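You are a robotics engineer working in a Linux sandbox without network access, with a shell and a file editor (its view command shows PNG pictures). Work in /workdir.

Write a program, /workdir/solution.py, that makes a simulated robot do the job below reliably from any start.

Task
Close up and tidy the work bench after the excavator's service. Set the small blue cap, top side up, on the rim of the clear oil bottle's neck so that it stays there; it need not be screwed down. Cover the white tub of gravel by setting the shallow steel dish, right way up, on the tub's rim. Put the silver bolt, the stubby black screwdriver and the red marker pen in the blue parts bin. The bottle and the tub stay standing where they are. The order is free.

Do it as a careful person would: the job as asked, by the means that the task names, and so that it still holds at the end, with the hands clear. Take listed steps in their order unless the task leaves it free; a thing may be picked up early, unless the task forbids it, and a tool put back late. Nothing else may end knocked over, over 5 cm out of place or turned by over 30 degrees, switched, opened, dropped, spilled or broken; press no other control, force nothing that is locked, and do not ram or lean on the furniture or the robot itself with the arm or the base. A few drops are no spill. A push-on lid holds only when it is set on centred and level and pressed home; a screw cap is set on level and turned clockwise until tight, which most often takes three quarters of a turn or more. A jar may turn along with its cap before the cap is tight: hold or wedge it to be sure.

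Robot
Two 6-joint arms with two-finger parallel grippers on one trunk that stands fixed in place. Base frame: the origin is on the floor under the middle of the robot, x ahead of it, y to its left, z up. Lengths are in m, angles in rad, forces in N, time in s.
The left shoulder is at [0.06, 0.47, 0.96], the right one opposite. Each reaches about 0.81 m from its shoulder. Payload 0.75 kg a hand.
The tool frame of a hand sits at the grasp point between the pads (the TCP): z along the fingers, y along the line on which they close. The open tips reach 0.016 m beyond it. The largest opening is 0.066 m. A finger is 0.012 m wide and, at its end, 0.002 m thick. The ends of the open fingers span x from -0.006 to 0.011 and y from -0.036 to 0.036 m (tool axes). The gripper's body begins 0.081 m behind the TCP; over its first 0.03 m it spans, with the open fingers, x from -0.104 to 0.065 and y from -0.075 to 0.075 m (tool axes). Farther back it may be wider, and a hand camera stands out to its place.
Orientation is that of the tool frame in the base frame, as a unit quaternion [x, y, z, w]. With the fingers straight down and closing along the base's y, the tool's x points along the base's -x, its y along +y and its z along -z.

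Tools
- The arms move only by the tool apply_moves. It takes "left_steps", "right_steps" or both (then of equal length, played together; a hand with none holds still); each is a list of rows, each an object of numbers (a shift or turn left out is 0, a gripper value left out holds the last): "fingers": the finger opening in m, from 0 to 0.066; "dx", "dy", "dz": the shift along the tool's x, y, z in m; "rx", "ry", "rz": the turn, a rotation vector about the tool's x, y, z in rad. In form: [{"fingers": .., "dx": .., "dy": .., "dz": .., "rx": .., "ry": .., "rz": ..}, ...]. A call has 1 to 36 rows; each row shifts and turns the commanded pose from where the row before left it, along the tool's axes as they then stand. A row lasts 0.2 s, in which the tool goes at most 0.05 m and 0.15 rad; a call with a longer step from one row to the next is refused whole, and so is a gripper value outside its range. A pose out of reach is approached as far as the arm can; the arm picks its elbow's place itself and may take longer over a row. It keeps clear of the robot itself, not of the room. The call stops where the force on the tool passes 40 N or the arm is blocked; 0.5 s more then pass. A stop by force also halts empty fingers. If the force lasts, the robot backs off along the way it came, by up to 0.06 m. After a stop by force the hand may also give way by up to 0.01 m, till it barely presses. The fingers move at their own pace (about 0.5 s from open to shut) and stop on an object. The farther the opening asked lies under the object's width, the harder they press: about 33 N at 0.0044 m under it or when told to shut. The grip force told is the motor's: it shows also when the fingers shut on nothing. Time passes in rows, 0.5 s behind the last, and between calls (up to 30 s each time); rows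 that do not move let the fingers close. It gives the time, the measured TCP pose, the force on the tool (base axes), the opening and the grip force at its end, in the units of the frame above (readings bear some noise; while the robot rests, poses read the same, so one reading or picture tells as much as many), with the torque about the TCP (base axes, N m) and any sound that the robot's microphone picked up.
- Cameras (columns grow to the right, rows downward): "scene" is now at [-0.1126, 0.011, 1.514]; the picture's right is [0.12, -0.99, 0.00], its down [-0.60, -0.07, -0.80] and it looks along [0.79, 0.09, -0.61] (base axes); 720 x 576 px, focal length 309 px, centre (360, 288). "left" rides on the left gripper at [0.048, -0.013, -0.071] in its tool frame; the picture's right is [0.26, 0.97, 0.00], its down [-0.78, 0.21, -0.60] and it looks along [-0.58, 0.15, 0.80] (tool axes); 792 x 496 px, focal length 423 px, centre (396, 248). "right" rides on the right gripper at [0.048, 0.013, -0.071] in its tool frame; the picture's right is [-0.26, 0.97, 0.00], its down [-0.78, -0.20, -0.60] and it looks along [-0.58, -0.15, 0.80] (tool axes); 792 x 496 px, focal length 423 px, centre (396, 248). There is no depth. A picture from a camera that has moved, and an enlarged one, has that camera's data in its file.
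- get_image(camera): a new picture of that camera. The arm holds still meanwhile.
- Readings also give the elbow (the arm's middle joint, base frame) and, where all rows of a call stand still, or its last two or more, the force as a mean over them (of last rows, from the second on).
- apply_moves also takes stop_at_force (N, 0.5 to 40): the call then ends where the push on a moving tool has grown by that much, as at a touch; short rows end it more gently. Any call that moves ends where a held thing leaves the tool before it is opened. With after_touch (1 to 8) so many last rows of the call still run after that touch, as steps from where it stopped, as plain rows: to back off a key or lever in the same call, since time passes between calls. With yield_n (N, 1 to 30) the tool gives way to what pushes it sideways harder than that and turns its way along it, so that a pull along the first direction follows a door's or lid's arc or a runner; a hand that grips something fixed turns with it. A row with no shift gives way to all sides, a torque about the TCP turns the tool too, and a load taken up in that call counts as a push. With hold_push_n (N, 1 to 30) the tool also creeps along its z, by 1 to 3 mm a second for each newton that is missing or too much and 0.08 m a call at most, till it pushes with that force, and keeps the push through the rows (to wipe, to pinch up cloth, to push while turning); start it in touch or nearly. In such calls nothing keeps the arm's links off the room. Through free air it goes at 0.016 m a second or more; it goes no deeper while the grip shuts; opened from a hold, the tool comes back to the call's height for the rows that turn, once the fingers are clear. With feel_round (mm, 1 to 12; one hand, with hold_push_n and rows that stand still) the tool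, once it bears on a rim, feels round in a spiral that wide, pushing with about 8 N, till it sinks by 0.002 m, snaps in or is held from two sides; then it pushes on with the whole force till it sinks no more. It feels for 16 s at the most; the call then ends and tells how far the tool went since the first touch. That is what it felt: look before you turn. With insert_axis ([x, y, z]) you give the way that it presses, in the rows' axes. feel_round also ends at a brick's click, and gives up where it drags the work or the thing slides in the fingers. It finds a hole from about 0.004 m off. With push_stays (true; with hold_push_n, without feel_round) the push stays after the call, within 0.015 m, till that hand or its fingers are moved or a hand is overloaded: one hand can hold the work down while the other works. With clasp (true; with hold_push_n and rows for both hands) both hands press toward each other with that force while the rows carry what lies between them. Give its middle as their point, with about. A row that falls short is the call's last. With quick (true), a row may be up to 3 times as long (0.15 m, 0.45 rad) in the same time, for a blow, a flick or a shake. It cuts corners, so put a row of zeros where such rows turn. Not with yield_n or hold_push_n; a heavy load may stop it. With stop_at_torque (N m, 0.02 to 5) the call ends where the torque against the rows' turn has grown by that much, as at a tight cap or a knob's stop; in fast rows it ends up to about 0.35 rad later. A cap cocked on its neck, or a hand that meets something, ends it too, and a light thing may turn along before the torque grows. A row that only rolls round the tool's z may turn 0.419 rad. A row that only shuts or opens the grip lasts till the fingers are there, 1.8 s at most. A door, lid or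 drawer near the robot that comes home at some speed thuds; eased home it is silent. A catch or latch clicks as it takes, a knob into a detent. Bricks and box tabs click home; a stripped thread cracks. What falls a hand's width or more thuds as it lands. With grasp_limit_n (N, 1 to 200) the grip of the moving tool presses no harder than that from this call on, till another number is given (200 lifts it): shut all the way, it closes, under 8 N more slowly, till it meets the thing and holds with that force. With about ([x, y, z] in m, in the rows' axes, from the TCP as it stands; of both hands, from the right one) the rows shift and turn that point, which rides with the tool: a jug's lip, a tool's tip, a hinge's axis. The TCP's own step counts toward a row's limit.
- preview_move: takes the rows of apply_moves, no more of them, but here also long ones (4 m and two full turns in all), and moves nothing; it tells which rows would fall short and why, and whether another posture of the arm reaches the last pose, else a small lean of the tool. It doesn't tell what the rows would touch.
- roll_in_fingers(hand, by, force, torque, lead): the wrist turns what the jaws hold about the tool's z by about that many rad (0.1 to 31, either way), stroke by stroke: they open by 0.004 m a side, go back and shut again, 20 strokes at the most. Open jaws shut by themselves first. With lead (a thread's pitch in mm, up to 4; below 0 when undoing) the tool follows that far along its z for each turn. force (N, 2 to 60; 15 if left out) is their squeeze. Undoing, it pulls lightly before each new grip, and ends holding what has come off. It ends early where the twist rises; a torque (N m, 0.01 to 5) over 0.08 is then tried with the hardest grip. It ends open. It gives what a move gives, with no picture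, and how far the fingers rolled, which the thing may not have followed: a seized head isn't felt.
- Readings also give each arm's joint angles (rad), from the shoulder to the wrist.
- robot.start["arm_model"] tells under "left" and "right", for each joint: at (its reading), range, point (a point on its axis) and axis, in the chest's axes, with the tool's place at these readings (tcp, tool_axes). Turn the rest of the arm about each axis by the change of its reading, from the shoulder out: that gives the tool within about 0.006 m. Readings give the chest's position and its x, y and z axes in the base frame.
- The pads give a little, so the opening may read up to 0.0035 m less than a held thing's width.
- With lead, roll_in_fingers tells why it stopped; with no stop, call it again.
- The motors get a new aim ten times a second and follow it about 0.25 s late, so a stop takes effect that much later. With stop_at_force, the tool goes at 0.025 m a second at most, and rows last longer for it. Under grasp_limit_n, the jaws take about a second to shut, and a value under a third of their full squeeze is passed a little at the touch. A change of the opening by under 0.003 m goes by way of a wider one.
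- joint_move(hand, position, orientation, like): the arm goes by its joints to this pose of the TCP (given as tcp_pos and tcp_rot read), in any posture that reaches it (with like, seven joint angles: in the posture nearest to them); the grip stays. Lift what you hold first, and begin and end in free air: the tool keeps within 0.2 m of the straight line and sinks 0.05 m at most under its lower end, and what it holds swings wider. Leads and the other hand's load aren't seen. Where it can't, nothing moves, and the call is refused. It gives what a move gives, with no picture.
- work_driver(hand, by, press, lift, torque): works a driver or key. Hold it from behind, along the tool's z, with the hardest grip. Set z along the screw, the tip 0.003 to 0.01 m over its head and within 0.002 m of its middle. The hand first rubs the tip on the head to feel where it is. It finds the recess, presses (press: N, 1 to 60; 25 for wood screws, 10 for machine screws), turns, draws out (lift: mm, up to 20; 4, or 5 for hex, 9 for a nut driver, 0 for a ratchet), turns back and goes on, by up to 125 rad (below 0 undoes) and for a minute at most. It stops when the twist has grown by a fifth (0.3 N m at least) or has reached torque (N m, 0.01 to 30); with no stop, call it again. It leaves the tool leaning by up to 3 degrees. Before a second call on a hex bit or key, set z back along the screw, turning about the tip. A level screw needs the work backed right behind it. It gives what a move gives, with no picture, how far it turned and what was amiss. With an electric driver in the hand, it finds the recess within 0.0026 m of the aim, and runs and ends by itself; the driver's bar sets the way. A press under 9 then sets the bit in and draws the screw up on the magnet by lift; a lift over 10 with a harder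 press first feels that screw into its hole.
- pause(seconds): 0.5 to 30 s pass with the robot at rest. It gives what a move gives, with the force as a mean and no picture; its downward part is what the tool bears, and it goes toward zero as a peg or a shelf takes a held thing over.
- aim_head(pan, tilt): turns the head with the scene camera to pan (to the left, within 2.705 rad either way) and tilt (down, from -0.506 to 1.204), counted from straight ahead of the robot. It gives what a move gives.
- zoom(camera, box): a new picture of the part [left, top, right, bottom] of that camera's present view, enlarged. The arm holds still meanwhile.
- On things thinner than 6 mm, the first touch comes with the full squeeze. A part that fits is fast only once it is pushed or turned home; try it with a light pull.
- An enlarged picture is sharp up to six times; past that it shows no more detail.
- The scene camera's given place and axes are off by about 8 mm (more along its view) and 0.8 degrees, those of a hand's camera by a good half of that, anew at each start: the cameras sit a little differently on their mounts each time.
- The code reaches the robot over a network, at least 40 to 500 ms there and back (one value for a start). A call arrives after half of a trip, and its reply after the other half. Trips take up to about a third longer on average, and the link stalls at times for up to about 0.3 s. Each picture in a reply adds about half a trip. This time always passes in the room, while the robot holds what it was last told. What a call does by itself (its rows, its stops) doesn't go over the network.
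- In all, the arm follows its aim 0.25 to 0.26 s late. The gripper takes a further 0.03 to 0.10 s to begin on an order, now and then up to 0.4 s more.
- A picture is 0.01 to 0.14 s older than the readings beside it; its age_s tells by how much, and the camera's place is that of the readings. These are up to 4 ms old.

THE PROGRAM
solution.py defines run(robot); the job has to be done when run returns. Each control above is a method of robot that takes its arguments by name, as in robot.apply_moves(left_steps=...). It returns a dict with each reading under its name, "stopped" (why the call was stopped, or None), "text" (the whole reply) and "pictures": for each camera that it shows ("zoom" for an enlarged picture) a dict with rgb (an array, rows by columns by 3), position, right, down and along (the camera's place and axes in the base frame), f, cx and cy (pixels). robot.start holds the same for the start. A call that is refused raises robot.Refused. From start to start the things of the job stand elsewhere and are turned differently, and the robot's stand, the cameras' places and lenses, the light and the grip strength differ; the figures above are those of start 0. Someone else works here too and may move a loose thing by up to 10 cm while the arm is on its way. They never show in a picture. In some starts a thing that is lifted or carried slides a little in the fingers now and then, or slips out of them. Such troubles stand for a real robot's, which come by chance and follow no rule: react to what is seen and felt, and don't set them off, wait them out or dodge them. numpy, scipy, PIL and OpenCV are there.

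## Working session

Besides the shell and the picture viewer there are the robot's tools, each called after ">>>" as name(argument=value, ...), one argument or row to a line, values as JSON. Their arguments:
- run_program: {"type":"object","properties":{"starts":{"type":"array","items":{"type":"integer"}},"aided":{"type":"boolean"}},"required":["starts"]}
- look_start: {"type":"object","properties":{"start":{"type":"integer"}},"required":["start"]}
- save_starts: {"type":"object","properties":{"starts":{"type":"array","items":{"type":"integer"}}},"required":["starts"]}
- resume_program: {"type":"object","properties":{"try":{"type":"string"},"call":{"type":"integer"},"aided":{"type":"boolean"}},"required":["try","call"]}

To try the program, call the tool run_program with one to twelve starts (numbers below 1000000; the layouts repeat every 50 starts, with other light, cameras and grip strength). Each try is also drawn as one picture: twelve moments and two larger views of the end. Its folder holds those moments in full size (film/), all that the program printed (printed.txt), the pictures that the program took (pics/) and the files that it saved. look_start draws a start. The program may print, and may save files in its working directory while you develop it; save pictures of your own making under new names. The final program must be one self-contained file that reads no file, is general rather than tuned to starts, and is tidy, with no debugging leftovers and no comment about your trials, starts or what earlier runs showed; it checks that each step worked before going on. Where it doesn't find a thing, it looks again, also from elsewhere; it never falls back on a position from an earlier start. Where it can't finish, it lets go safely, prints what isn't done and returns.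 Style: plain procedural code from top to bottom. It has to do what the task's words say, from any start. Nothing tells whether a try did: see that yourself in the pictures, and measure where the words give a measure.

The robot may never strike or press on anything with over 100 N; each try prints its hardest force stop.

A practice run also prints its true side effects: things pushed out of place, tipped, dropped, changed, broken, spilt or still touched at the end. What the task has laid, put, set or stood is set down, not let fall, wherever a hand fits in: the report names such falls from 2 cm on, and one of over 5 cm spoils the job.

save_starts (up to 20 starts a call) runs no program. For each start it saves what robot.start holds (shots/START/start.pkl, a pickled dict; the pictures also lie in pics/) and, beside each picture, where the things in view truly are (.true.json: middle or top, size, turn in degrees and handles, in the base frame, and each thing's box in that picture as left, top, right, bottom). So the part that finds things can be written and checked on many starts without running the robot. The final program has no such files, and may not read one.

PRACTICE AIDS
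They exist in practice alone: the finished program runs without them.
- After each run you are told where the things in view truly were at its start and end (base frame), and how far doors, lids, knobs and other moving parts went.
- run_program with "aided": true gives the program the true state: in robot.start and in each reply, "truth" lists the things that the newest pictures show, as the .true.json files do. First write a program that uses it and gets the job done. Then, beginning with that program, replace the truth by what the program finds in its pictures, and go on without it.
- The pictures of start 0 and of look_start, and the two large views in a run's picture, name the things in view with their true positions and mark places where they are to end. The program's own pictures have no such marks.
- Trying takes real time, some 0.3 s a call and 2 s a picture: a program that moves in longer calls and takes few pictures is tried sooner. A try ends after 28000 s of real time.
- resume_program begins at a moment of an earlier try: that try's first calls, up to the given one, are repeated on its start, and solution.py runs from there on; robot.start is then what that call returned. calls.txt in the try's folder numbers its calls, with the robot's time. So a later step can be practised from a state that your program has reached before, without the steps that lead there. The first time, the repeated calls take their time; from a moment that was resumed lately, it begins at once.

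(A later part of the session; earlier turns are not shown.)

```bash
cd /workdir/dev; cat parts/50_see.py parts/55_track.py
```

```text
# ---------------------------------------------------------------- finding things in pictures
# A thing is known by its outline and by spots of colour, given here in millimetres. A guessed pose
# is scored by how well both fit a picture; parts that are hidden count neither for nor against it.

BLUE, OTHER, RED, AMBER, WHITE, DARK, GLINT, BLACK, PLAIN = range(2, 11)
UNDECIDED = 0.3
PASS_MARK = {"bin": 0.27, "tub": 0.17, "dish": 0.25, "bottle": 0.15, "cap": 0.38,
             "marker": 0.35, "screwdriver": 0.17, "bolt": 0.2}


def hoop(height, radius, faces=(90, -90), count=20):
    """A round edge: points, tangents and the normals of its two faces, tilted up by these degrees."""
    outward = ring(1, 0, count)
    normals = [outward * np.cos(tilt) + [0, 0, np.sin(tilt)] for tilt in np.radians(faces)]
    return np.stack([ring(radius / 1000, height / 1000, count), np.cross([0, 0, 1], outward), *normals], 1)


def crease(start, end, faces=((0, 0, 1), (0, 0, -1)), count=5):
    """A straight edge, in the same form as a hoop."""
    points = np.linspace(start, end, 2 * count + 1)[1::2] / 1000
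    along = np.subtract(end, start) / length(np.subtract(end, start))
    return np.stack(np.broadcast_arrays(points, along, *np.array(faces)), 1)


def looks(grain, edges, flanks, spots, lying=False):
    """Flanks are (height, radius, height, radius, count). Spots are (colour, x, y, z, way toward the camera)."""
    sides = [(*point, (r1 - r0) / (h1 - h0)) for h0, r0, h1, r1, count in flanks
             for point in np.linspace((h0, r0), (h1, r1), count) / 1000]
    return SimpleNamespace(edges=np.vstack(edges).astype(np.float32), sides=np.float32(sides).reshape(-1, 3),
                           colours=np.array(spots)[:, 0].astype(int), spots=np.float32(spots)[:, 1:] / 1000,
                           grain=grain / 1000, frame=spin(Y, np.pi / 2 * lying))


def bin_looks(a=115.5, b=72.5, a0=112.5, b0=70.5, top=125):
    down = (0, 0, -1)
    edges = [crease((-a, -b, top), (-a, b, top), count=9), crease((111, -60, 63.5), (111, 60, 63.5), count=9)]
    for side in (1, -1):
        edges += [crease((-a, side * b, top), (a, side * b, top), count=12),
                  crease((-a0, side * b0, 0), (a0, side * b0, 0), (down, (0, side, 0)), 8),
                  crease((side * a0, -b0, 0), (side * a0, b0, 0), (down, (side, 0, 0)))]
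        edges += [crease((end * a0, side * b0, 0), (end * a, side * b, top), ((end, 0, 0), (0, side, 0)))
                  for end in (1, -1)]
    spots = [(BLUE, x, y, z, 0) for x in (-100, 0, 100) for y, z in ((-68, 110), (68, 110), (-60, 15), (60, 15))]
    return looks(8, edges, [], [(BLUE, 0, 0, 40, 0), (BLUE, -110, 0, 110, 0)] + spots)


TOP, BOTTOM, BAND = (0, 90), (0, -90), (0, 0)
LOOKS = {
    "bin": bin_looks(),
    "tub": looks(5, [hoop(85, 58.4, count=40), hoop(0, 49.7, BOTTOM, 24)], [(10, 51.3, 75, 57, 5)],
                 [(WHITE, 0, 0, *spot) for spot in ((70, 0), (25, 52), (55, 55), (80, -50))]),
    "dish": looks(5, [hoop(41.5, 74.9, count=48), hoop(14, 62.3, (155, 155), 28), hoop(5, 65.6, BOTTOM, 12)], [],
                  [(WHITE, 0, 0, *spot) for spot in ((30, 0), (14, -40), (30, -68), (42, 50))]
                  + [(WHITE, *point, 0) for point in ring(55, 40, 4)]),
    "bottle": looks(3, [hoop(171.6, 17.1, count=24), hoop(188, 14, count=6), hoop(5, 33, BOTTOM, 12)],
                    [(15, 32.7, 110, 32.7, 6), (140, 28, 160, 18, 2)],
                    [(AMBER, 0, 0, *spot) for spot in ((100, 0), (90, -15), (12, 32))]
                    + [(BLUE, 0, 0, 171, 16), (BLUE, 0, 0, 171, 15)]),
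    "cap": looks(3, [hoop(15.7, 16.6, TOP, 28), hoop(0, 16.5, BOTTOM, 28)], [(4, 17.2, 12, 17.2, 2)],
                 [(BLUE, 0, 0, 16, 0), (BLUE, 0, 0, 6, 16)] + [(BLUE, *point, 0) for point in ring(11, 16, 4)]
                 + [(OTHER, *point, 0) for point in ring(32, 8, 4)]),
    "marker": looks(4, [hoop(-67.5, 7.8, BOTTOM, 10), hoop(-59.7, 8.5, BAND, 10), hoop(18.8, 8.7, BAND, 10),
                        hoop(67.7, 7, TOP, 10)], [(-56, 8.5, 14, 8.5, 9), (26, 8.8, 62, 9.2, 5)],
                    [(WHITE, 0, 0, place, 8.5) for place in (0, -25, -50, 12)]
                    + [(RED, 0, 0, place, 8.5) for place in (-64, 26, 44, 60)], lying=True),
    "screwdriver": looks(3, [hoop(-43.2, 15, BAND, 14), hoop(3.1, 12.9, TOP, 14), hoop(32.4, 1.5, BAND, 4)],
                         [(-40, 17.6, -22, 17.5, 5), (-17, 16.5, -8, 14.2, 3), (9, 1.7, 30, 1.7, 4), (36, 2.2, 43, 1.6, 2)],
                         [(DARK, 0, 0, place, 13) for place in (-4, -15, -26, -37)]
                         + [(GLINT, 0, 0, 19, 0), (GLINT, 0, 0, 28, 0), (BLACK, 0, 0, 39, 0)], lying=True),
    "bolt": looks(2.5, [hoop(-28.3, 8.4, BOTTOM, 12), hoop(-21.8, 8.4, TOP, 12), hoop(29.1, 4, TOP, 8)],
                  [(-16, 3.3, 25, 3.3, 9)],
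                  [(GLINT, 0, 0, place, 0) for place in (0, -14, 12, 23)]
                  + [(PLAIN, 6, y, place, 0) for y, place in ((-17, 5), (17, 5), (0, 48), (0, -50))], lying=True)}


def ramp(values, low, high):
    return np.clip((values - low) / (high - low), 0, 1)


def screen(world, view, name):
    """For each pixel, how far away the nearest arm part or other thing is."""
    solids = [carried(pose, solid) for other, pose in world.things.items() if other != name
              for solid in (BIN_WALLS if other == "bin" else [HULLS[other]])]
    for hand, (joints, gap) in view.postures.items():
        arm = world.arms[hand]
        tool = true_tool(arm, joints)
        finger = FINGER + [0, gap / 2, 0]
        solids += [carried(tool, finger), carried(tool, finger * [1, -1, 1])]
        if arm is not view.arm:
            solids += [carried(tool, part) for part in HAND_PARTS]
            solids += [carried(frame, LINK) for frame in arm_frames(hand, joints + arm.error[:6])[:2]]
    depth = np.full(view.rgb.shape[:2], 9, np.float32)
    for points in sorted(solids, key=lambda points: -length(points.mean(0) - view.pose[:3, 3])):
        ahead = points[(points - view.pose[:3, 3]) @ view.pose[:3, Z] > 0.004]
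        if len(ahead) > 2:
            corners = np.clip(project(view, ahead), -9999, 9999).round().astype(np.int32)
            cv2.fillConvexPoly(depth, cv2.convexHull(corners), float(length(points.mean(0) - view.pose[:3, 3])))
    return cv2.copyMakeBorder(cv2.erode(depth, np.ones((3, 3)))[1:-1, 1:-1], 1, 1, 1, 1, cv2.BORDER_CONSTANT, value=0)


def window(world, view, name, points, grain):
    """The part of a view round these points at about a grain to the pixel, with maps of edges and colours."""
    distance = length(points - view.pose[:3, 3])
    ahead = (points - view.pose[:3, 3]) @ view.pose[:3, Z] > 0.3 * distance
    if not ahead.any():
        return None
    scale = min(np.median(distance[ahead]) / (view.f * grain), 1.0)
    pixels = project(view, points[ahead])
    low, high = np.clip([pixels.min(0) - 9 / scale, pixels.max(0) + 9 / scale], 0, view.rgb.shape[1::-1]).astype(int)
    if np.min(high - low) * scale < 16:
        return None
    if view.bench is None:
        view.bench = bench_colour(view, view.arm.bench if view.arm else world.bench)
    part = SimpleNamespace(**vars(view))
    part.rgb = cv2.resize(view.rgb[low[1]:high[1], low[0]:high[0]], None, fx=scale, fy=scale, interpolation=cv2.INTER_AREA)
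    part.f, part.centre = view.f * scale, (view.centre - low + 0.5) * scale - 0.5
    part.depth = screen(world, part, name)
    colour = np.log(cv2.GaussianBlur(part.rgb.astype(np.float32), (0, 0), 0.6) + 8) - np.float32(view.bench)
    across, down = cv2.Sobel(colour, -1, 1, 0) / 8, cv2.Sobel(colour, -1, 0, 1) / 8
    xx, yy, xy = (cv2.transform(term, np.ones((1, 3)) / 3) for term in (across * across, down * down, across * down))
    energy = xx + yy
    norm = np.sqrt((energy + 1e-7) * (cv2.dilate(energy, np.ones((5, 5))) + 0.025 ** 2))
    red, green, blue = cv2.split(colour)
    light, warmth = (red + green + blue) / 3, red - blue
    relief = light - cv2.GaussianBlur(light, (0, 0), max(4, 0.003 / grain))
    neutral = 1 - ramp(np.abs(warmth - 0.05), 0.17, 0.3)
    part.maps = {0: (xx - yy) / norm, 1: 2 * xy / norm,
                 BLUE: ramp(-warmth, 0.08, 0.3),
                 OTHER: 1 - ramp(-warmth, 0.08, 0.3),
                 RED: ramp(red - np.maximum(green, blue), 0.2, 0.45),
                 AMBER: ramp(warmth, 0.12, 0.25) * (1 - ramp(red - green, 0.3, 0.45)),
                 WHITE: neutral * np.maximum(ramp(warmth, 0, 0.08) * ramp(light, -0.45, -0.2), ramp(light, 0.15, 0.35)),
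                 DARK: neutral * ramp(warmth, 0, 0.08) * ramp(-light, 0.05, 0.25),
                 GLINT: neutral * ramp(relief, 0.03, 0.17),
                 BLACK: ramp(-relief, 0.08, 0.3),
                 PLAIN: 1 - ramp(np.sqrt(energy), 0.03, 0.08)}
    return part


def evidence(name, view, poses, edges=True):
    """How well each pose fits a window by colour and by outline (above 0 is in favour), and the share in sight."""
    model = LOOKS[name]
    local = (np.linalg.inv(view.pose) @ poses @ model.frame).astype(np.float32)
    eye = -np.einsum("nij,ni->nj", local[:, :3, :3], local[:, :3, 3])
    away = np.maximum(length(eye[:, :2]), 1e-3)[:, None, None]
    toward = eye[:, None] * np.float32([1, 1, 0]) / away

    def lookup(points):
        seen = carried(local, points)
        pixels = np.float32(view.centre) + np.float32(view.f) * seen[..., :2] / np.maximum(seen[..., 2:], 1e-3)
        return seen, pixels, sample(view.depth, pixels) > length(seen)

    _, pixels, visible = lookup(model.spots[:, :3] + toward * model.spots[:, 3:])
    fit = np.zeros(visible.shape)
    for colour in set(model.colours):
        fit[:, model.colours == colour] = sample(view.maps[colour], pixels[:, model.colours == colour])
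    colour_score = np.mean((fit - 0.5) * visible, 1)
    DEBUG[5:] = [pixels, fit, visible]
    if not edges:
        return colour_score, visible.mean(1), None
    points, tangents = (np.broadcast_to(model.edges[:, k], (len(poses), len(model.edges), 3)) for k in (0, 1))
    facing = np.maximum(*(eye @ model.edges[:, k].T - np.sum(model.edges[:, 0] * model.edges[:, k], 1)
                          for k in (2, 3))) > 0
    height, radius, slope = model.sides.T[..., None]
    lean = np.clip((radius + slope * (eye[:, None, 2:] - height)) / away, -1, 1)
    upward = np.float32([0, 0, 1])
    for side in (1, -1):
        outward = lean * toward + side * np.sqrt(1 - lean ** 2) * np.cross(upward, toward)
        points = np.concatenate([points, outward * radius + upward * height], 1)
        tangents = np.concatenate([tangents, outward * slope + upward], 1)
        facing = np.concatenate([facing, np.abs(lean[..., 0]) < 1], 1)
    seen, pixels, visible = lookup(points)
    tangents = tangents @ np.swapaxes(local[:, :3, :3], 1, 2)
    u, v = (tangents[..., k] * seen[..., Z] - tangents[..., Z] * seen[..., k] for k in (X, Y))
    fit = -(sample(view.maps[0], pixels) * (u * u - v * v) + sample(view.maps[1], pixels) * 2 * u * v) / (u * u + v * v + 1e-12)
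    share = (visible & facing) / np.maximum(facing.sum(1, keepdims=True), 1)
    DEBUG[:5] = [pixels, 0, fit, visible & facing, points]
    return colour_score, share.sum(1), np.sum((np.maximum(fit, 0) - UNDECIDED) * share, 1)


DEBUG = [0] * 8


def widened(points, margin):
    return (points[:, None] + margin * np.vstack([np.eye(3), -np.eye(3)[:2]])).reshape(-1, 3)


def windows(world, views, name, pose, margin, grain):
    points = widened(carried(pose, HULLS[name]), margin)
    return [part for part in (window(world, view, name, points, grain) for view in views) if part]


def score(name, parts, poses):
    total = np.zeros(len(poses))
    for part in parts:
        colour, _, outline = evidence(name, part, poses)
        total += outline + 0.5 * colour
    return total


def refine(world, name, views, pose, spread, grains=(0.003, 0.0015, 0.0008), pivot=np.eye(4)):
    """The best pose near this one; spread is how far it may be off, in the axes of the pivot."""
    spread = np.array(spread, float)
    step, width = np.zeros(6), spread.copy()
    back = np.linalg.inv(pivot)
    for grain in grains:
        parts = windows(world, views, name, pose @ pivot @ nudge(step) @ back, 0.005 + 3 * width[:3].max(), grain)
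        for _ in range(3):
            steps = step + width * world.random.normal(size=(160, 6)) * (np.arange(160) > 0)[:, None]
            fit = score(name, parts, pose @ pivot @ nudge(steps) @ back)
            fit -= 0.004 * np.sum((steps / (spread + 1e-9)) ** 2, 1)
            best = steps[np.argsort(-fit)[:12]]
            step, width = best[:4].mean(0), 0.7 * best.std(0) + 0.3 * width
    return pose @ pivot @ nudge(step) @ back


def merit(world, name, views, pose):
    """By how much a pose fits better than it has to, and how many whole views of the thing that rests on."""
    total = share = 0.0
    for part in windows(world, views, name, pose, 0.02, LOOKS[name].grain / 3):
        colour, seen, outline = evidence(name, part, pose[None])
        total, share = total + outline[0] + 0.5 * colour[0], share + seen[0]
    return total - PASS_MARK[name] * share, share


def level_spread(name, spread):
    return spread * np.array([1, 1, 0, 0, 0, (name not in ROUND) / HULLS[name][:, X].max()])


def slide(world, name, views, pose, spread):
    """Refine the pose of a thing that lies or stands still: it can only shift sideways and turn."""
    grain = LOOKS[name].grain
    grains = [max(spread, grain / 2), max(spread / 2, grain / 3), grain / 4]
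    return refine(world, name, views, pose, level_spread(name, spread), grains, np.linalg.inv(resting(name)))


def support(world, places):
    """The height of what a small thing would lie on at these places."""
    return BENCH + BIN_FLOOR * over_bin(world, shift(*places.T))


def distinct(poses, apart, count):
    """The first few poses that differ from each other in place or heading."""
    kept = []
    while len(poses) and len(kept) < count:
        kept.append(poses[0])
        poses = poses[(length(poses[:, :3, 3] - poses[0, :3, 3]) > apart) | (poses[:, :3, X] @ poses[0, :3, X] < 0.8)]
    return np.array(kept)


def guesses(world, name, view, around, reach):
    """The few poses within reach of a point that fit this view best."""
    model, step, size = LOOKS[name], 1.3 * LOOKS[name].grain, HULLS[name].max(0)
    places = lattice(*(np.arange(max(middle - reach, low), min(middle + reach, high), step)
                       for middle, (low, high) in zip(around, BENCH_SPAN)), BENCH).reshape(-1, 3)
    places = places[shows_bench(view, places)]
    coarse, fine = (window(world, view, name, widened(places[::11], size.max()), grain)
                    for grain in (model.grain, model.grain / 2))
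    if coarse is None:
        return []
    if name in GOALS:
        places[:, Z] = support(world, places)
    keys = places + carried(resting(name) @ model.frame, model.spots[:1, :3])
    pixels = project(coarse, keys)
    places = places[(sample(coarse.maps[model.colours[0]], pixels) > 0.3)
                    & (sample(coarse.depth, pixels) > length(keys - view.pose[:3, 3]))]
    if not len(places):
        return []
    turns = 1 if name in ROUND else int(4 * size[X] / model.grain)
    poses = shift(*places.T)[:, None] @ (spin(Z, np.arange(turns) * 2 * np.pi / turns) @ resting(name))
    poses = poses.reshape(-1, 4, 4)
    colours = [evidence(name, coarse, batch, False)[0] for batch in np.array_split(poses, len(poses) // 20000 + 1)]
    poses = poses[np.argsort(-np.concatenate(colours))[:8000]]
    poses = distinct(poses[np.argsort(-score(name, [coarse], poses))], 2 * step, 100)
    jitter = world.random.normal(size=(60, 6)) * level_spread(name, 0.6 * step)
    poses = (poses[:, None] @ (np.linalg.inv(resting(name)) @ nudge(jitter) @ resting(name))).reshape(-1, 4, 4)
    return distinct(poses[np.argsort(-score(name, [fine], poses))], 4 * step, 3)


# ---------------------------------------------------------------- keeping track of the things
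# world.things holds the last known poses; world.lost names the things that are no longer there.

def in_bin(world, name):
    pose = world.things[name]
    held = any(arm.load == name for arm in world.arms.values())
    return name != "bin" and not held and pose[2, 3] < BENCH + BIN_HEIGHT and over_bin(world, pose)


def seat_of(world, base):
    return shift(*world.things[base][:3, 3]) @ shift(z=SEAT_HEIGHT[base])


def bases_under(world, name):
    return [base for base in SEAT_HEIGHT if base in world.things
            and length(world.things[name][:3, 3] - seat_of(world, base)[:3, 3]) < 0.04]


def is_done(world, name):
    base = GOALS[name]
    if name in world.lost or base not in world.things:
        return False
    if base == "bin":
        return in_bin(world, name)
    pose = world.things[name]
    aside, above, tilt = SEAT_TOLERANCE[name]
    offset = pose[:3, 3] - seat_of(world, base)[:3, 3]
    return length(offset[:2]) < aside and abs(offset[Z]) < above and pose[2, Z] > np.cos(tilt)


def settle_on(world, name, pose):
    """Take a thing's new pose; what is in the bin goes with it."""
    if name == "bin" and name in world.things:
        for other in [other for other in GOALS if other in world.things and in_bin(world, other)]:
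            world.things[other] = pose @ np.linalg.inv(world.things[name]) @ world.things[other]
    world.things[name] = pose
    world.lost.discard(name)


def best_guess(world, name, views, poses):
    """The best of these rough poses after refining them, and its merit."""
    marks = np.array([merit(world, name, views, pose) for pose in poses]).reshape(-1, 2)
    ratings = marks[:, 0] / np.maximum(marks[:, 1], 0.5)
    poses = [slide(world, name, views, pose, LOOKS[name].grain)
             for pose, rating in zip(poses, ratings) if rating > ratings.max() - 0.2]
    return max(((pose, merit(world, name, views, pose)[0]) for pose in poses),
               key=lambda pair: pair[1], default=(np.eye(4), -np.inf))


def search(world, name, views, least=0.15):
    """Look for a thing all over the bench, in one view after the other, and check it against all."""
    for view in views:
        pose, mark = best_guess(world, name, views, guesses(world, name, view, (0.5, 0.0), 1.0))
        if mark > least:
            settle_on(world, name, pose)
            return


def best_of(world, name, views, options):
    """Of pairs of a pose and a handicap, the pose that fits best after its handicap."""
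    return max(options, key=lambda option: merit(world, name, views, option[0])[0] - option[1])[0]


def track(world, name, views, closely):
    """Check that a thing is still in its place, or else follow it to a place near by."""
    pose = world.things[name]
    mark, share = merit(world, name, views, pose)
    if not closely and (share < 0.45 or mark > 0.1 * share or in_bin(world, name)):
        return
    if share > 0.2:
        options = [(pose, 0), (slide(world, name, views, pose, 0.001), 0.015),
                   (slide(world, name, views, pose, 0.7 * LOOKS[name].grain), 0.08)]
        if name in GOALS and bases_under(world, name):
            spread = [0.003, 0.003, 0.004, 0.1, 0.1, 0]
            options += [(refine(world, name, views, shift(z=rise) @ pose, spread), 0.08) for rise in (0, 0.007)]
        pose = best_of(world, name, views, options)
        mark, share = merit(world, name, views, pose)
    stowed = name in GOALS and GOALS[name] == "bin" and is_done(world, name)
    nearby = [guess for view in views for guess in guesses(world, name, view, pose[:2, 3], 0.125)]
    other, other_mark = best_guess(world, name, views, nearby)
    if other_mark > max(mark + 0.15, 0.25 if stowed and not over_bin(world, other) else 0.08):
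        settle_on(world, name, other)
    elif mark > (0.08 if name in world.lost else -0.15 * share):
        settle_on(world, name, pose)
    elif mark < -0.1 - 0.8 * PASS_MARK[name] * share and not stowed:
        world.lost.add(name)


def track_load(world, arm, views):
    """Measure how the held thing lies in the fingers; it may have shifted or swung."""
    name, tool = arm.load, tool_now(arm)
    spread = np.array([0.003, 0.001, 0.002, 0.05 if name == "dish" else 0.015, 0.08, 0.02])
    pivot = np.linalg.inv(arm.load_pose) @ shift(x=PAD_MIDDLE, z=0.008)
    pose = tool @ arm.load_pose
    caution = 0.3 if name in ROUND else 1.0
    options = [(refine(world, name, views, pose, spread * wider, pivot=pivot), caution * handicap)
               for wider, handicap in ((0.3, 0.03), (1.0, 0.08), (2.5, 0.15))]
    world.things[name] = best_of(world, name, views, [(pose, 0)] + options)
    arm.load_pose = np.linalg.inv(tool) @ world.things[name]


def look(world, arm, name):
    """Picture a thing from the hand and from the head, and bring all that is in sight up to date."""
    hand = hand_view(world, arm)
    register(world, hand, 8)
    if arm.load:
        world.things[arm.load] = tool_now(arm) @ arm.load_pose
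    points = np.vstack([widened(carried(world.things[name], HULLS[name]), 0.11),
                        widened(tool_now(arm)[None, :3, 3], 0.06)])
    views = [scene_close_up(world, points), hand]
    if arm.load:
        track_load(world, arm, views)
    for other in LOOKS:
        if other in world.things and other != arm.load and (other == name or other not in world.lost):
            track(world, other, views, other == name)
    if name in world.lost:
        raise Setback(f"the {name} is not where it was expected")
```

```bash
cd /workdir/dev; cat parts/60_plan.py parts/70_move.py parts/80_job.py
```

```text
# ---------------------------------------------------------------- planning
# Grips and ways of setting down are each described by a few values in -1..1, which are then
# searched for the least strain.

# Ways to grip: the width between the pads, the free room at each pad, how far the tips go below
# the line of contact, the range of places along the thing, the largest pitch and roll.
GRIPS = {"cap": [SimpleNamespace(width=0.034, room=0.008, depth=0.007, span=(-4, 4), pitch=0.85, roll=0.0)],
         "dish": [SimpleNamespace(width=0.004, room=0.011, depth=0.02, span=(-4, 4), pitch=0.7, roll=0.0)],
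         "marker": [SimpleNamespace(width=0.017, room=0.006, depth=0.0075, span=(-0.045, 0.045), pitch=0.8, roll=0.45)],
         "screwdriver": [SimpleNamespace(width=0.035, room=0.005, depth=0.014, span=(-0.034, -0.024), pitch=0.8, roll=0.55)],
         "bolt": [SimpleNamespace(width=0.0095, room=0.005, depth=0.006, span=(-0.008, 0.004), pitch=0.8, roll=0.4),
                  SimpleNamespace(width=0.058, room=0.004, depth=0.0055, span=None, pitch=0.8, roll=0.0)]}
BACK_OFF = 0.028


def open_gap(grip):
    return min(grip.width + 2 * grip.room, FULL_GAP)


def grip_pose(name, grip, values):
    """The tool's pose in the thing's frame, and the strains of that grip, from four values."""
    low, high = grip.span or (0, 0)
    place = low + (high - low) * (values[:, 0] + 1) / 2
    pitch, roll = values[:, 1] * grip.pitch, values[:, 2] * grip.roll
    if name == "cap":
        contact = spin(Z, place) @ shift(z=0.01)
    elif name == "dish":
        contact = spin(Z, place) @ shift(y=DISH_RADIUS - 0.002, z=DISH_HEIGHT) @ spin(X, -DISH_FLARE)
    else:
        contact = shift(x=place) @ spin(Y, -np.arcsin(resting(name)[0, 2])) @ spin(Z, 0.0 if grip.span else np.pi / 2)
    bite = (grip.depth - (open_gap(grip) / 2 + 0.002) * np.abs(np.sin(roll))) / np.cos(roll)
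    beyond = (np.minimum(bite, 0.02 if name == "dish" else 0.01) - 0.006 * np.abs(np.sin(pitch))) / np.cos(pitch)
    pose = (contact @ spin(X, roll) @ spin(Y, pitch) @ DOWN @ spin(Z, np.pi * (values[:, 3] > 0))
            @ shift(x=-PAD_MIDDLE, z=beyond - TIP))
    terms = [np.maximum(1 - (bite - 0.002) / (min(grip.depth, 0.009) - 0.002), 0), 0.5 * np.abs(values[:, 1]),
             np.abs(place) / 0.1 * (name == "marker") + 0.7 * (grip.span is None)]
    return pose, np.stack(terms, -1)


def backed_off(tool, distance=BACK_OFF):
    """The tool pose drawn back as nearly upward as open fingers can go past what lies between them."""
    upward = np.array([0, 0, 1]) - tool[..., :3, Y] * tool[..., 2:3, Y]
    return shift(*np.moveaxis(upward * distance / length(upward)[..., None], -1, 0)) @ tool


def visit_strains(world, arm, name, grip, tools, held=None, ignore=()):
    """The strains of being at these tool poses with open fingers, and of backing off from there."""
    terms = strains(world, arm, tools, open_gap(grip), None if held is None else name, held, (name, *ignore))
    terms[:, :4] = np.maximum(terms[:, :4], strains(world, arm, backed_off(tools), open_gap(grip), ignore=(name, *ignore)))
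    sideways = ramp((tools @ arm.mount)[:, 2, Z], -0.7, 0.2)
    return np.c_[terms, sideways]


def set_down_pose(world, arm, name, grip, held, site, values):
    """The thing's pose when it is let go at a site, and the strains of that, from six values."""
    turned = spin(Z, 1.2 * np.pi * values[:, 0])
    if site in SEAT_HEIGHT:
        pose, terms = seat_of(world, site) @ turned, []
    elif site == "bench":
        area = world.free_area
        places = (area.min_bound + area.max_bound + values[:, 1:3] * (area.max_bound - area.min_bound)) / 2
        pose = shift(*places.T, BENCH) @ turned @ resting(name)
        outside = carried(pose, HULLS[name])[..., :2] @ area.equations[:, :2].T + area.equations[:, 2]
        terms = [np.maximum(1 + outside.max((1, 2)) / 0.01, 0), 2.0 * over_bin(world, pose)]
    else:
        pose = (world.things["bin"] @ shift(*(values[:, 1:3] * (BIN_HALF - 0.02)).T) @ turned
                @ spin(Y, 0.6 * values[:, 3]) @ spin(X, 0.9 * values[:, 4]))
        lowest = carried(pose, HULLS[name])[..., Z].min(-1)
        tips = carried(pose @ np.linalg.inv(held), hand_points(open_gap(grip)))[..., Z].min(-1)
        pose = shift(z=BENCH + BIN_FLOOR + 0.002 + 0.02 * (values[:, 5] + 1) - np.minimum(lowest, tips)) @ pose
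        fall = pose[:, 2, 3] - BENCH - BIN_FLOOR - resting(name)[2, 3]
        terms = [np.sqrt(np.maximum(fall, 0) / 0.038)] * 5 + [ramp(fall, 0.011, 0.019)] * 2 + [np.maximum(fall / 0.02 - 0.9, 0)]
    ignore = [site] if site in SEAT_HEIGHT else []
    return pose, np.column_stack([visit_strains(world, arm, name, grip, pose @ np.linalg.inv(held), held, ignore), *terms])


def optimise(terms_of, values, random, rounds, crowd=100):
    """Differential evolution from these first values; gives the best values, their cost and worst strain."""
    costs = cost_of(terms_of(values))
    best = np.argsort(costs)[:crowd]
    values, costs = values[best], costs[best]
    for _ in range(rounds):
        leader = values[np.argsort(costs)[random.integers(crowd // 5, size=crowd)]]
        a, b = values[random.integers(crowd, size=(2, crowd))]
        trial = values + random.uniform(0.2, 0.9, (crowd, 1)) * (leader - values + a - b)
        trial = np.where(random.random(values.shape) < 0.85, np.clip(trial, -1, 1), values)
        trial_costs = cost_of(terms_of(trial))
        better = trial_costs < costs
        values[better], costs[better] = trial[better], trial_costs[better]
    best = values[[costs.argmin()]]
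    return best, costs.min(), terms_of(best).max()


def plan_legs(world, name, legs):
    """The first leg of the easiest way to move a thing by these legs, each an arm, a grip and a site."""
    def terms_of(values):
        pose, terms = world.things[name], []
        for (arm, grip, site), part in zip(legs, np.split(values, len(legs), 1)):
            tool, grip_terms = grip_pose(name, grip, part[:, :4])
            terms += [grip_terms, visit_strains(world, arm, name, grip, pose @ tool, ignore=bases_under(world, name))]
            pose, end_terms = set_down_pose(world, arm, name, grip, np.linalg.inv(tool), site, part[:, 4:])
            terms.append(end_terms)
        return np.hstack(terms)

    first = world.random.uniform(-1, 1, (1000, 10 * len(legs)))
    values, cost, worst = optimise(terms_of, first, world.random, 70 * len(legs))
    arm, grip, site = legs[0]
    return SimpleNamespace(name=name, arm=arm, grip=grip, site=site, cost=cost, worst=worst,
                           limit=max(worst, 1.03) + 0.12,
                           tool=grip_pose(name, grip, values[:, :4])[0][0], ending=values[:, 4:10], terms=terms_of(values)[0])


def plan_move(world, name, limit):
    """A plan that takes a thing to its goal or, if that is too hard, to a better place on the bench."""
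    def arms_near(thing):
        return [arm for arm in world.arms.values()
                if length(world.things[thing][:2, 3] - SHOULDER[arm.hand][:2]) < 0.78]

    last_legs = [(arm, grip, GOALS[name]) for arm in arms_near(GOALS[name]) for grip in GRIPS[name]]
    plans = [plan_legs(world, name, [leg]) for leg in last_legs * 2 if leg[0] in arms_near(name)]
    if not any(plan.worst < 1.03 for plan in plans):
        plans += [plan_legs(world, name, [(arm, GRIPS[name][0], "bench"), leg])
                  for arm in arms_near(name) for leg in last_legs]
    world.tried = plans
    return min((plan for plan in plans if plan.worst < limit), key=lambda plan: plan.cost, default=None)


def adapt_ending(world, plan):
    """Plan the setting down anew for how things lie now, keeping near the old plan if that can be."""
    arm, old = plan.arm, plan.ending

    def terms_of(values):
        terms = set_down_pose(world, arm, plan.name, plan.grip, arm.load_pose, plan.site, values)[1]
        return np.c_[terms, np.minimum(np.abs(values - old) / 0.15, 1) * 0.7]

    near = np.clip(old + world.random.normal(0, 0.03, (200, 6)) * (np.arange(200) > 0)[:, None], -1, 1)
    plan.ending, _, worst = optimise(terms_of, near, world.random, 15)
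    if worst > plan.limit - 0.05:
        plan.ending, _, worst = optimise(terms_of, world.random.uniform(-1, 1, (1000, 6)), world.random, 60)
    if worst > plan.limit:
        raise Setback(f"the {plan.name} cannot be set down there with this grip")
    return set_down_pose(world, arm, plan.name, plan.grip, arm.load_pose, plan.site, plan.ending)[0][0]


# ---------------------------------------------------------------- getting about

PARK = np.array([0.0, -0.14, 1.39, 0.0, 1.9, 0.0])
MIRROR = {"left": np.ones(6), "right": np.array([-1, 1, 1, -1, 1, -1])}
# Postures of the left arm, all high above the things, that show the bench from many sides.
SURVEY = np.array([PARK,
                   [-0.1, 0.38, 0.8, -0.8, 1.92, -0.63],
                   [-0.5, 0.24, 1.03, 0.55, 1.35, -2.5],
                   [-0.78, -0.38, 1.62, 0.32, 1.42, 0.12],
                   [-0.95, 0.38, 0.8, 0.8, 2.04, 1.98],
                   [-0.5, 0.27, 0.99, -0.35, 1.22, 2.15],
                   [0.05, 0.05, 1.3, -0.6, 1.35, 2.75]])
CLIMB_STEP = 0.014
SIDESTEPS = lattice(*[(0, -1, 1)] * 5).reshape(-1, 5)


def lowest_point(arm, tool):
    points = hand_points(arm.gap)
    if arm.load:
        points = np.vstack([points, carried(arm.load_pose, HULLS[arm.load])])
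    return carried(tool, points)[..., Z].min(-1)


def climb(world, arm, poses, level, ignore):
    """Extend a list of tool poses upward to this level, leaning and sidestepping where that helps."""
    turns = nudge(np.c_[np.zeros((len(SIDESTEPS), 3)), 0.07 * SIDESTEPS[:, 2:]])
    while lowest_point(arm, poses[-1]) < level and len(poses) < 30:
        options = turns @ poses[-1]
        options[:, :3, 3] = poses[-1][:3, 3] + np.c_[0.008 * SIDESTEPS[:, :2], np.full(len(SIDESTEPS), CLIMB_STEP)]
        terms = strains(world, arm, options, arm.gap, arm.load, arm.load_pose, ignore, 0.03)
        poses.append(options[np.argmin(cost_of(terms) + 0.03 * np.abs(SIDESTEPS).sum(1))])


def joint_line(start, end):
    return np.linspace(start, end, int(np.abs(end - start).max() / 0.03) + 2)[1:]


def apart(one, other):
    """About how far the parts of the hand are from each other in two tool poses."""
    step = step_between(one, other)
    return length(step[..., :3]) + 0.08 * length(step[..., 3:])


def route(world, arm, goal, ignore=()):
    """Joint readings that lead up from here, across at the lowest safe level and down to the goal."""
    up, down = [tool_now(arm)], [goal]
    lowest = min(max(lowest_point(arm, up[0]), lowest_point(arm, goal)), BENCH + BIN_HEIGHT + 0.04)
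    for level in np.arange(lowest - CLIMB_STEP, BENCH + 0.3, CLIMB_STEP):
        climb(world, arm, up, level, ignore)
        climb(world, arm, down, level, ignore)
        across = joint_line(*joints_for(arm, np.array([up[-1], down[-1]])))
        tools = true_tool(arm, across)
        terms = strains(world, arm, tools, arm.gap, arm.load, arm.load_pose, room=0.04)
        clear = terms[:, 2:].max() < 0.5 and lowest_point(arm, tools).min() > max(level - 0.04, BENCH + 0.02)
        if clear or apart(up[-1], down[-1]) < 0.03:
            legs = [straight(arm, a, b) for a, b in zip(up, up[1:])] + [across]
            return np.vstack(legs + [straight(arm, a, b) for a, b in zip(down[::-1], down[-2::-1])])
    raise Setback(f"the {arm.hand} arm has no free way")


def park(world, arm):
    if np.abs(arm.joints - PARK).max() > 0.1:
        follow(world, arm, route(world, arm, true_tool(arm, PARK)), 0.2)


def tour(world, postures):
    """Pictures from both hands in these postures, headed by one of the whole bench from the head."""
    views = []
    for arm in world.arms.values():
        for joints in postures * MIRROR[arm.hand]:
            follow(world, arm, joint_line(arm.joints, joints), 0.22)
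            views.append(hand_view(world, arm))
        follow(world, arm, joint_line(arm.joints, PARK), 0.22)
    return [bench_view(world)] + views


def survey(world):
    """Picture the bench from many sides, and calibrate cameras and arms."""
    arms = list(world.arms.values())
    world.robot.aim_head(pan=0.0, tilt=0.76)
    for arm in arms:
        follow(world, arm, joint_line(arm.joints, PARK), 0.2)
        set_fingers(world, arm, FULL_GAP)
    scene, *views = tour(world, SURVEY)
    world.bench_map, world.bench = bench_pattern(scene, MAP_GRID)[0], bench_colour(scene)
    for reach in (45, 6):
        for view in views:
            register(world, view, reach)
        if not all(arm.sightings for arm in arms):
            raise Setback("the hand cameras could not be matched to the bench")
        calibrate(world, arms, with_scene=True)
    scene.pose = scene_camera(world)
    for view in views:
        view.pose = hand_camera(view.arm, view.joints)
    for arm in arms:
        arm.bench = np.median([bench_colour(view) for view in views if view.arm is arm], 0)
    return [scene] + views


# ---------------------------------------------------------------- the job

# For each kind of site: how high over its end pose a thing is checked and let go, and how exactly.
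HEIGHTS = {"bin": (0.004, 0.0, 0.003), "bench": (0.012, 0.0, 0.002), "tub": (0.018, 0.001, 0.002),
           "bottle": (CAP_HOLLOW + 0.012, CAP_HOLLOW, 0.0008)}


def approach(world, arm, name, aim, ignore):
    """Go to the tool pose that aim gives, stopping on the way to look at a thing and to aim anew."""
    halt = BIN_HEIGHT if name == "bin" else 0.08
    for _ in range(10):
        goal = aim()
        if apart(tool_now(arm), goal) < 0.009:
            return
        path = route(world, arm, goal, ignore)
        left = length(true_tool(arm, path)[:, :3, 3] - goal[:3, 3])
        if left.max() > halt + 0.04:
            follow(world, arm, path[:np.flatnonzero(left > halt)[-1] + 1], 0.16)
        else:
            follow(world, arm, path, 0.07)
            settle(world, arm, goal, 0.004)
        look(world, arm, name)
    raise Setback(f"the {arm.hand} hand does not get to the {name}")


def holds(plan):
    return max(plan.grip.width - 0.007, 0.002) < plan.arm.gap < plan.grip.width + 0.006


def check_grip(plan):
    if not holds(plan):
        raise Setback(f"the {plan.name} is not in the fingers")


def pick_up(world, plan):
    arm, name = plan.arm, plan.name
    under = bases_under(world, name)

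    def aim():
        tool = world.things[name] @ plan.tool
        if visit_strains(world, arm, name, plan.grip, tool[None], ignore=under).max() > plan.limit:
            raise Setback(f"the {name} has to be gripped in another way")
        return tool

    set_fingers(world, arm, open_gap(plan.grip))
    approach(world, arm, name, lambda: backed_off(aim()), [name, *under])
    settle(world, arm, backed_off(aim()), 0.003)
    move_straight(world, arm, backed_off(aim(), 0.003))
    look(world, arm, name)
    if apart(tool_now(arm), aim()) > 0.012:
        raise Setback(f"the {name} is not between the fingers")
    settle(world, arm, aim(), 0.0012 if name in ("bolt", "cap") else 0.002)
    set_fingers(world, arm, 0.0)
    check_grip(plan)
    arm.load, arm.load_pose = name, np.linalg.inv(tool_now(arm)) @ world.things[name]
    move_straight(world, arm, shift(z=0.025) @ tool_now(arm))
    check_grip(plan)


def laid_down(world, name, pose):
    """How a thing will lie once it is let go from this pose."""
    height = support(world, pose[None, :3, 3])[0]
    return shift(*pose[:2, 3], height) @ spin(Z, np.arctan2(pose[1, X], pose[0, X])) @ resting(name)


def let_go(world, plan):
    """Open the fingers and take the hand away."""
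    arm, name = plan.arm, plan.name
    if arm.load:
        world.things[name] = tool_now(arm) @ arm.load_pose
        bases = bases_under(world, name)
        world.things[name] = seat_of(world, bases[0]) if bases else laid_down(world, name, world.things[name])
        if not holds(plan):
            world.lost.add(name)
    set_fingers(world, arm, open_gap(plan.grip))
    arm.load = None
    if lowest_point(arm, tool_now(arm)) < BENCH + 0.21:
        move_straight(world, arm, backed_off(tool_now(arm)))


def set_down(world, plan):
    arm, name = plan.arm, plan.name
    hover, release, within = HEIGHTS[plan.site]

    def aim(height):
        check_grip(plan)
        return shift(z=height) @ adapt_ending(world, plan) @ np.linalg.inv(arm.load_pose)

    watched = name if plan.site == "bench" else plan.site
    look(world, arm, watched)
    approach(world, arm, watched, lambda: aim(hover), [plan.site] * (plan.site in SEAT_HEIGHT))
    if plan.site == "bottle":
        settle(world, arm, aim(release + 0.004), 0.0015)
        look(world, arm, watched)
    settle(world, arm, aim(release), within)
    check_grip(plan)
    let_go(world, plan)
    follow(world, arm, route(world, arm, shift(z=0.03) @ tool_now(arm), [name]), 0.07)
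    look(world, arm, name)
    if plan.site != "bench" and not is_done(world, name):
        raise Setback(f"the {name} did not stay where it was put")


def lower_and_let_go(world, plan):
    """The last resort: set the load down on whatever is under it."""
    arm = plan.arm
    lowest = carried(tool_now(arm) @ arm.load_pose, HULLS[plan.name])[:, Z].min()
    drop = min(lowest, lowest_point(arm, tool_now(arm))) - support(world, tool_now(arm)[None, :3, 3])[0]
    attempt(move_straight, world, arm, shift(z=-drop) @ tool_now(arm), 0.03)
    let_go(world, plan)


def attempt(step, *arguments):
    """Take a step; say whether it went through."""
    try:
        step(*arguments)
    except Setback as setback:
        print(f"Setback: {setback}.")
        return False
    return True


def carry_out(world, plan):
    """Move one thing. Whatever happens, the hand ends empty."""
    arm = plan.arm
    for other in world.arms.values():
        if other is not arm:
            park(world, other)
    done = attempt(pick_up, world, plan)
    for site in (plan.site, plan.site, "bench", "bench"):
        if arm.load and holds(plan) and site not in world.lost:
            plan.site = site
            if not done:
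                attempt(move_straight, world, arm, shift(z=0.02) @ tool_now(arm))
            done = attempt(set_down, world, plan)
    if arm.load and holds(plan):
        lower_and_let_go(world, plan)
    elif not done:
        let_go(world, plan)


def take_stock(world):
    """With the arms out of the way, check on every thing and search for those that are not to be seen."""
    for arm in world.arms.values():
        park(world, arm)
    views = [bench_view(world)]
    for name in LOOKS:
        if name not in world.lost:
            track(world, name, views, False)
    doubted = [name for name in LOOKS if name in world.lost or merit(world, name, views, world.things[name])[0] < -0.15]
    if doubted:
        views = tour(world, SURVEY[1::2])
        for name in doubted:
            if name in world.things:
                track(world, name, views, True)
            if name in world.lost or merit(world, name, views, world.things[name])[0] < 0:
                search(world, name, views, 0.15 if name in world.lost else 0.4)


def next_plan(world, tries):
    for limit, (name, base) in product((1.03, 1.3), GOALS.items()):
        if tries[name] < 6 and not is_done(world, name) and not {name, base} & world.lost:
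            plan = plan_move(world, name, limit)
            if plan:
                tries[name] += 1
                return plan
    return None


def tidy_bench(world):
    views = survey(world)
    for name in LOOKS:
        search(world, name, views)
    if not world.things:
        raise Setback("none of the things is to be seen")
    world.free_area = ConvexHull(np.vstack([carried(pose, HULLS[name])[:, :2] for name, pose in world.things.items()]))
    tries, sought, checked = dict.fromkeys(GOALS, 0), set(), False
    while True:
        plan = None if world.lost - sought else next_plan(world, tries)
        if plan:
            attempt(carry_out, world, plan)
            checked = False
        elif checked:
            return
        else:
            attempt(take_stock, world)
            sought, checked = set(world.lost), True


def run(robot):
    world = SimpleNamespace(robot=robot, arms={hand: new_arm(hand, robot.start) for hand in HANDS},
                            scene_given=None, scene_error=np.zeros(6), things={}, lost=set(LOOKS),
                            random=np.random.default_rng(0))
    attempt(tidy_bench, world)
    for name, base in GOALS.items():
        if not is_done(world, name):
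            print(f"Not done: the {name} is not {'in' if base == 'bin' else 'on'} the {base}.")
```

```bash
cd /workdir/dev; cat build.sh tail_log.py plantest.py show.sh edit.py; cat /tmp/plan24.txt; ls /workdir /workdir/runs 2>/dev/null | head -50
```

```text
#!/bin/bash
# usage: build.sh [tail]
cd /workdir/dev
if [ -n "$1" ]; then cat parts/*.py truthworld.py tail_$1.py > ../solution.py; else cat parts/*.py > ../solution.py; fi
python -m py_compile ../solution.py && wc -l ../solution.py; rm -rf ../__pycache__

# ======== development tail: logging only
import pickle, time
np.set_printoptions(precision=1, suppress=True, linewidth=200)
LOG = []; TRUTH = {}; FRESH = []; CLOCK = [0.0]; NOTES = open('notes.txt', 'w'); COUNT = [0]; T0 = [0]
def note(*a, loud=False):
    s = f'[{COUNT[0]} t={CLOCK[0]:.0f} c={time.process_time() - T0[0]:.0f}] ' + ' '.join(f'{x:.2f}' if isinstance(x, float) else str(x) for x in a)
    NOTES.write(s + '\n'); NOTES.flush()
    if loud: _print(s, flush=True)
_print = print
def print(*a): note(*a, loud=True)
class Spy:
    def __init__(s, r): s.r = r; s.start = r.start; s.Refused = r.Refused; s.take(r.start)
    def take(s, rep):
        if rep.get('pictures'):
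            FRESH[:] = rep.get('truth', [])
            for t in FRESH: TRUTH[t['name']] = t
        CLOCK[0] = rep.get('time', CLOCK[0])
    def __getattr__(s, k):
        def f(**kw):
            rep = getattr(s.r, k)(**kw); s.take(rep); COUNT[0] += 1
            t = rep.get('text', '')
            if 'sound' in t or 'heard' in t or rep.get('stopped'): note('   TEXT', rep.get('stopped'), [l[:120] for l in t.split('\n') if 'sound' in l or 'heard' in l])
            return rep
        return f
PENDING = []
def keep(world, tag):
    for view, truth, fresh, n in PENDING:
        d = dict(vars(view)); d['rgb'] = cv2.imencode('.png', view.rgb, [cv2.IMWRITE_PNG_COMPRESSION, 1])[1]
        d['arm'] = view.arm and view.arm.hand
        d.update(scene_given=world.scene_given, scene_error=world.scene_error, tag=tag, n=n, truth=truth, fresh=fresh, things=dict(world.things), before=dict(BEFORE), lost=set(world.lost), scene_bench=getattr(world, 'bench', None),
                 arms={h: dict(joints=view.postures[h][0], gap=view.postures[h][1], load=a.load, load_pose=a.load_pose, error=a.error, mount=a.mount, bench=a.bench) for h, a in world.arms.items()})
        LOG.append(d)
    PENDING.clear()
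BEFORE = {}
def wrap(name, after=None, before=None):
    f = globals()[name]
    def g(*a, **k):
        if before: before(*a, **k)
        r = None
        try:
            r = f(*a, **k); return r
        finally:
            if after: after(r, *a, **k)
    globals()[name] = g
def pend(v, *a):
    if v is not None: PENDING.append((v, dict(TRUTH), [t['name'] for t in FRESH], COUNT[0]))
for _n in ('hand_view', 'scene_close_up', 'bench_view'): wrap(_n, pend)
def tr(n):
    return next((t for t in TRUTH.values() if NAMES.get(t['name']) == n), None)
def centre(n, p): return (p @ shift(z=0 if n in RESTING else HULLS[n][:, 2].max() / 2))[:3, 3]
def err(w, n):
    t = tr(n)
    return '' if t is None else f"err {(centre(n, w.things[n]) - t['centre']) * 1000} z {t['centre'][2] * 1000:.0f} tilt {t['tilt']}"
def after_look(r, w, arm, name):
    views = [p[0] for p in PENDING]; keep(w, name)
    s = ''
    for n in dict.fromkeys([name] + [arm.load] * bool(arm.load)):
        R = [merit(w, n, [v], w.things[n]) for v in views]
        st = step_between(BEFORE[n], w.things[n]) if n != arm.load else step_between(BEFORE['lp'], arm.load_pose)
        s += f' | {n} ' + ' '.join('%.2f/%.1f' % x for x in R) + f' moved {length(st[:3]) * 1000:.1f}mm {np.degrees(length(st[3:])):.0f}d ' + err(w, n)
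    for n in w.things:
        if n not in (name, arm.load) and n in BEFORE and apart(BEFORE[n], w.things[n]) > 0.004: s += f' | ALSO {n} {length((BEFORE[n] - w.things[n])[:3, 3]) * 1000:.0f}mm ' + err(w, n)
    note('  look', len(LOG) - 2, 'tcp', (tool_now(arm)[:3, 3] * 1000).round(), 'gap %.1f' % (arm.gap * 1000), s, w.lost or '')
def before_look(w, arm, name): BEFORE.clear(); BEFORE.update(w.things, lp=arm.load_pose)
wrap('look', after_look, before_look)
wrap('survey', lambda r, w: keep(w, 'survey'))
wrap('take_stock', lambda r, w: (keep(w, 'stock'), note('stock', w.lost, {n: bool(is_done(w, n)) for n in GOALS})))
wrap('search', lambda r, w, n, views, *a: note(' search', n, n in w.lost and 'LOST' or '%.2f/%.1f ' % merit(w, n, views, w.things[n]) + err(w, n)))
wrap('plan_move', lambda p, w, n, lim: note('PLAN', n, *((p.arm.hand, p.site, p.grip.span is None and 'ends' or '', 'cost', float(p.cost), 'worst', float(p.worst), 'lean', np.degrees(np.arccos(-(w.things[n] @ p.tool)[2, 2])).round()) if p else ('NONE', [(round(q.cost, 1), round(q.worst, 2), int(q.terms.argmax())) for q in w.tried]))))
wrap('settle', lambda r, w, arm, tool, *a: note('    settle', step_between(tool, tool_now(arm))[:3] * 1000))
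wrap('set_fingers', lambda r, w, arm, gap: note('    fingers', '%.1f -> %.1f' % (gap * 1000, arm.gap * 1000)))
_run = run
def run(robot):
    T0[0] = time.process_time(); t1 = time.time()
    try:
        _run(Spy(robot))
    finally:
        pickle.dump(LOG, open('log.pkl', 'wb')); print('end: real', round(time.time() - t1), 'views', len(LOG))
exec(open('/workdir/dev/load.py').read())
from layouts import truth
s=pickle.load(open('/workdir/shots/0/start.pkl','rb'))
np.set_printoptions(precision=1)
for n in eval(sys.argv[1]):
    w=SimpleNamespace(things=true_things(truth(n).values()),random=np.random.default_rng(0),arms={h:new_arm(h,s) for h in HANDS},lost=set()); t0=time.time(); line=f'{n:2d}'
    if len(w.things)<8: print(n,'missing',set(LOOKS)-set(w.things)); 
    w.free_area=ConvexHull(np.vstack([carried(p,HULLS[k])[:,:2] for k,p in w.things.items()]))
    for name in GOALS:
        if name not in w.things: continue
        line+=f' | {name[:4]}'
        for leg in range(3):
            p=plan_move(w,name,1.3)
            if p is None:
                q=min(w.tried,key=lambda p:p.cost); line+=f' XXX({q.arm.hand[0]} {q.cost:.0f} t{q.terms.argmax()} {q.worst:.2f})'; break
            e=set_down_pose(w,p.arm,name,p.grip,np.linalg.inv(p.tool),p.site,p.ending)[0][0]
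            line+=f' {p.arm.hand[0]}{p.cost:4.1f}'+('>' if p.site=='bench' else '')
            if p.site=='bin':
                line+=f' f{(e[2,3]-BENCH-BIN_FLOOR-resting(name)[2,3])*1000:2.0f}'+('E' if p.grip.span is None else '')
                e=shift(e[0,3],e[1,3],BENCH+BIN_FLOOR)@spin(Z,np.arctan2(e[1,0],e[0,0]))@resting(name)
            w.things[name]=e
            if p.site!='bench': break
    print(line,f'{time.time()-t0:.0f}s',flush=True)
#!/bin/bash
# show.sh run from to
grep -v '  settle' /workdir/runs/$1/notes.txt | sed -n "${2:-1},${3:-999}p" | sed 's/  */ /g; s/\[ /[/g; s/ \]/]/g; s/ c=[0-9]*//' | cut -c1-${4:-230}
def sub(path,old,new,count=1):
    s=open(path).read(); assert old in s,(path,old[:60]); open(path,'w').write(s.replace(old,new) if count==0 else s.replace(old,new,count))
def between(path,a,b,new):
    s=open(path).read(); i=s.index(a); j=s.index(b,i) if b else len(s); open(path,'w').write(s[:i]+new+s[j:])
24 | mark l 3.6 f14 | scre l 1.1 f 3 | bolt l 2.9 f14 | dish r 0.7 | cap r 0.1 19s
25 | mark l 2.8 f10 | scre l 0.9 f 3 | bolt l 1.2 f 3 | dish l 0.9> r 0.0 | cap r 0.0 20s
/workdir:
dev
pics
runs
shots
solution.py
start0

/workdir/runs:
003_start0
004_start0
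005_start0
006_start0
006_start1
007_start13
007_start2
007_start5
008_start15
008_start19
008_start23
008_start3
008_start8
008_start9
010_start3
011_start0
011_start1
011_start11
011_start13
011_start16
011_start19
011_start2
011_start4
011_start6
011_start7
011_start8
011_start9
012_start4
013_start4
014_start4
015_start0
015_start4
015_start7
016_start13
016_start19
016_start4
016_start9
```

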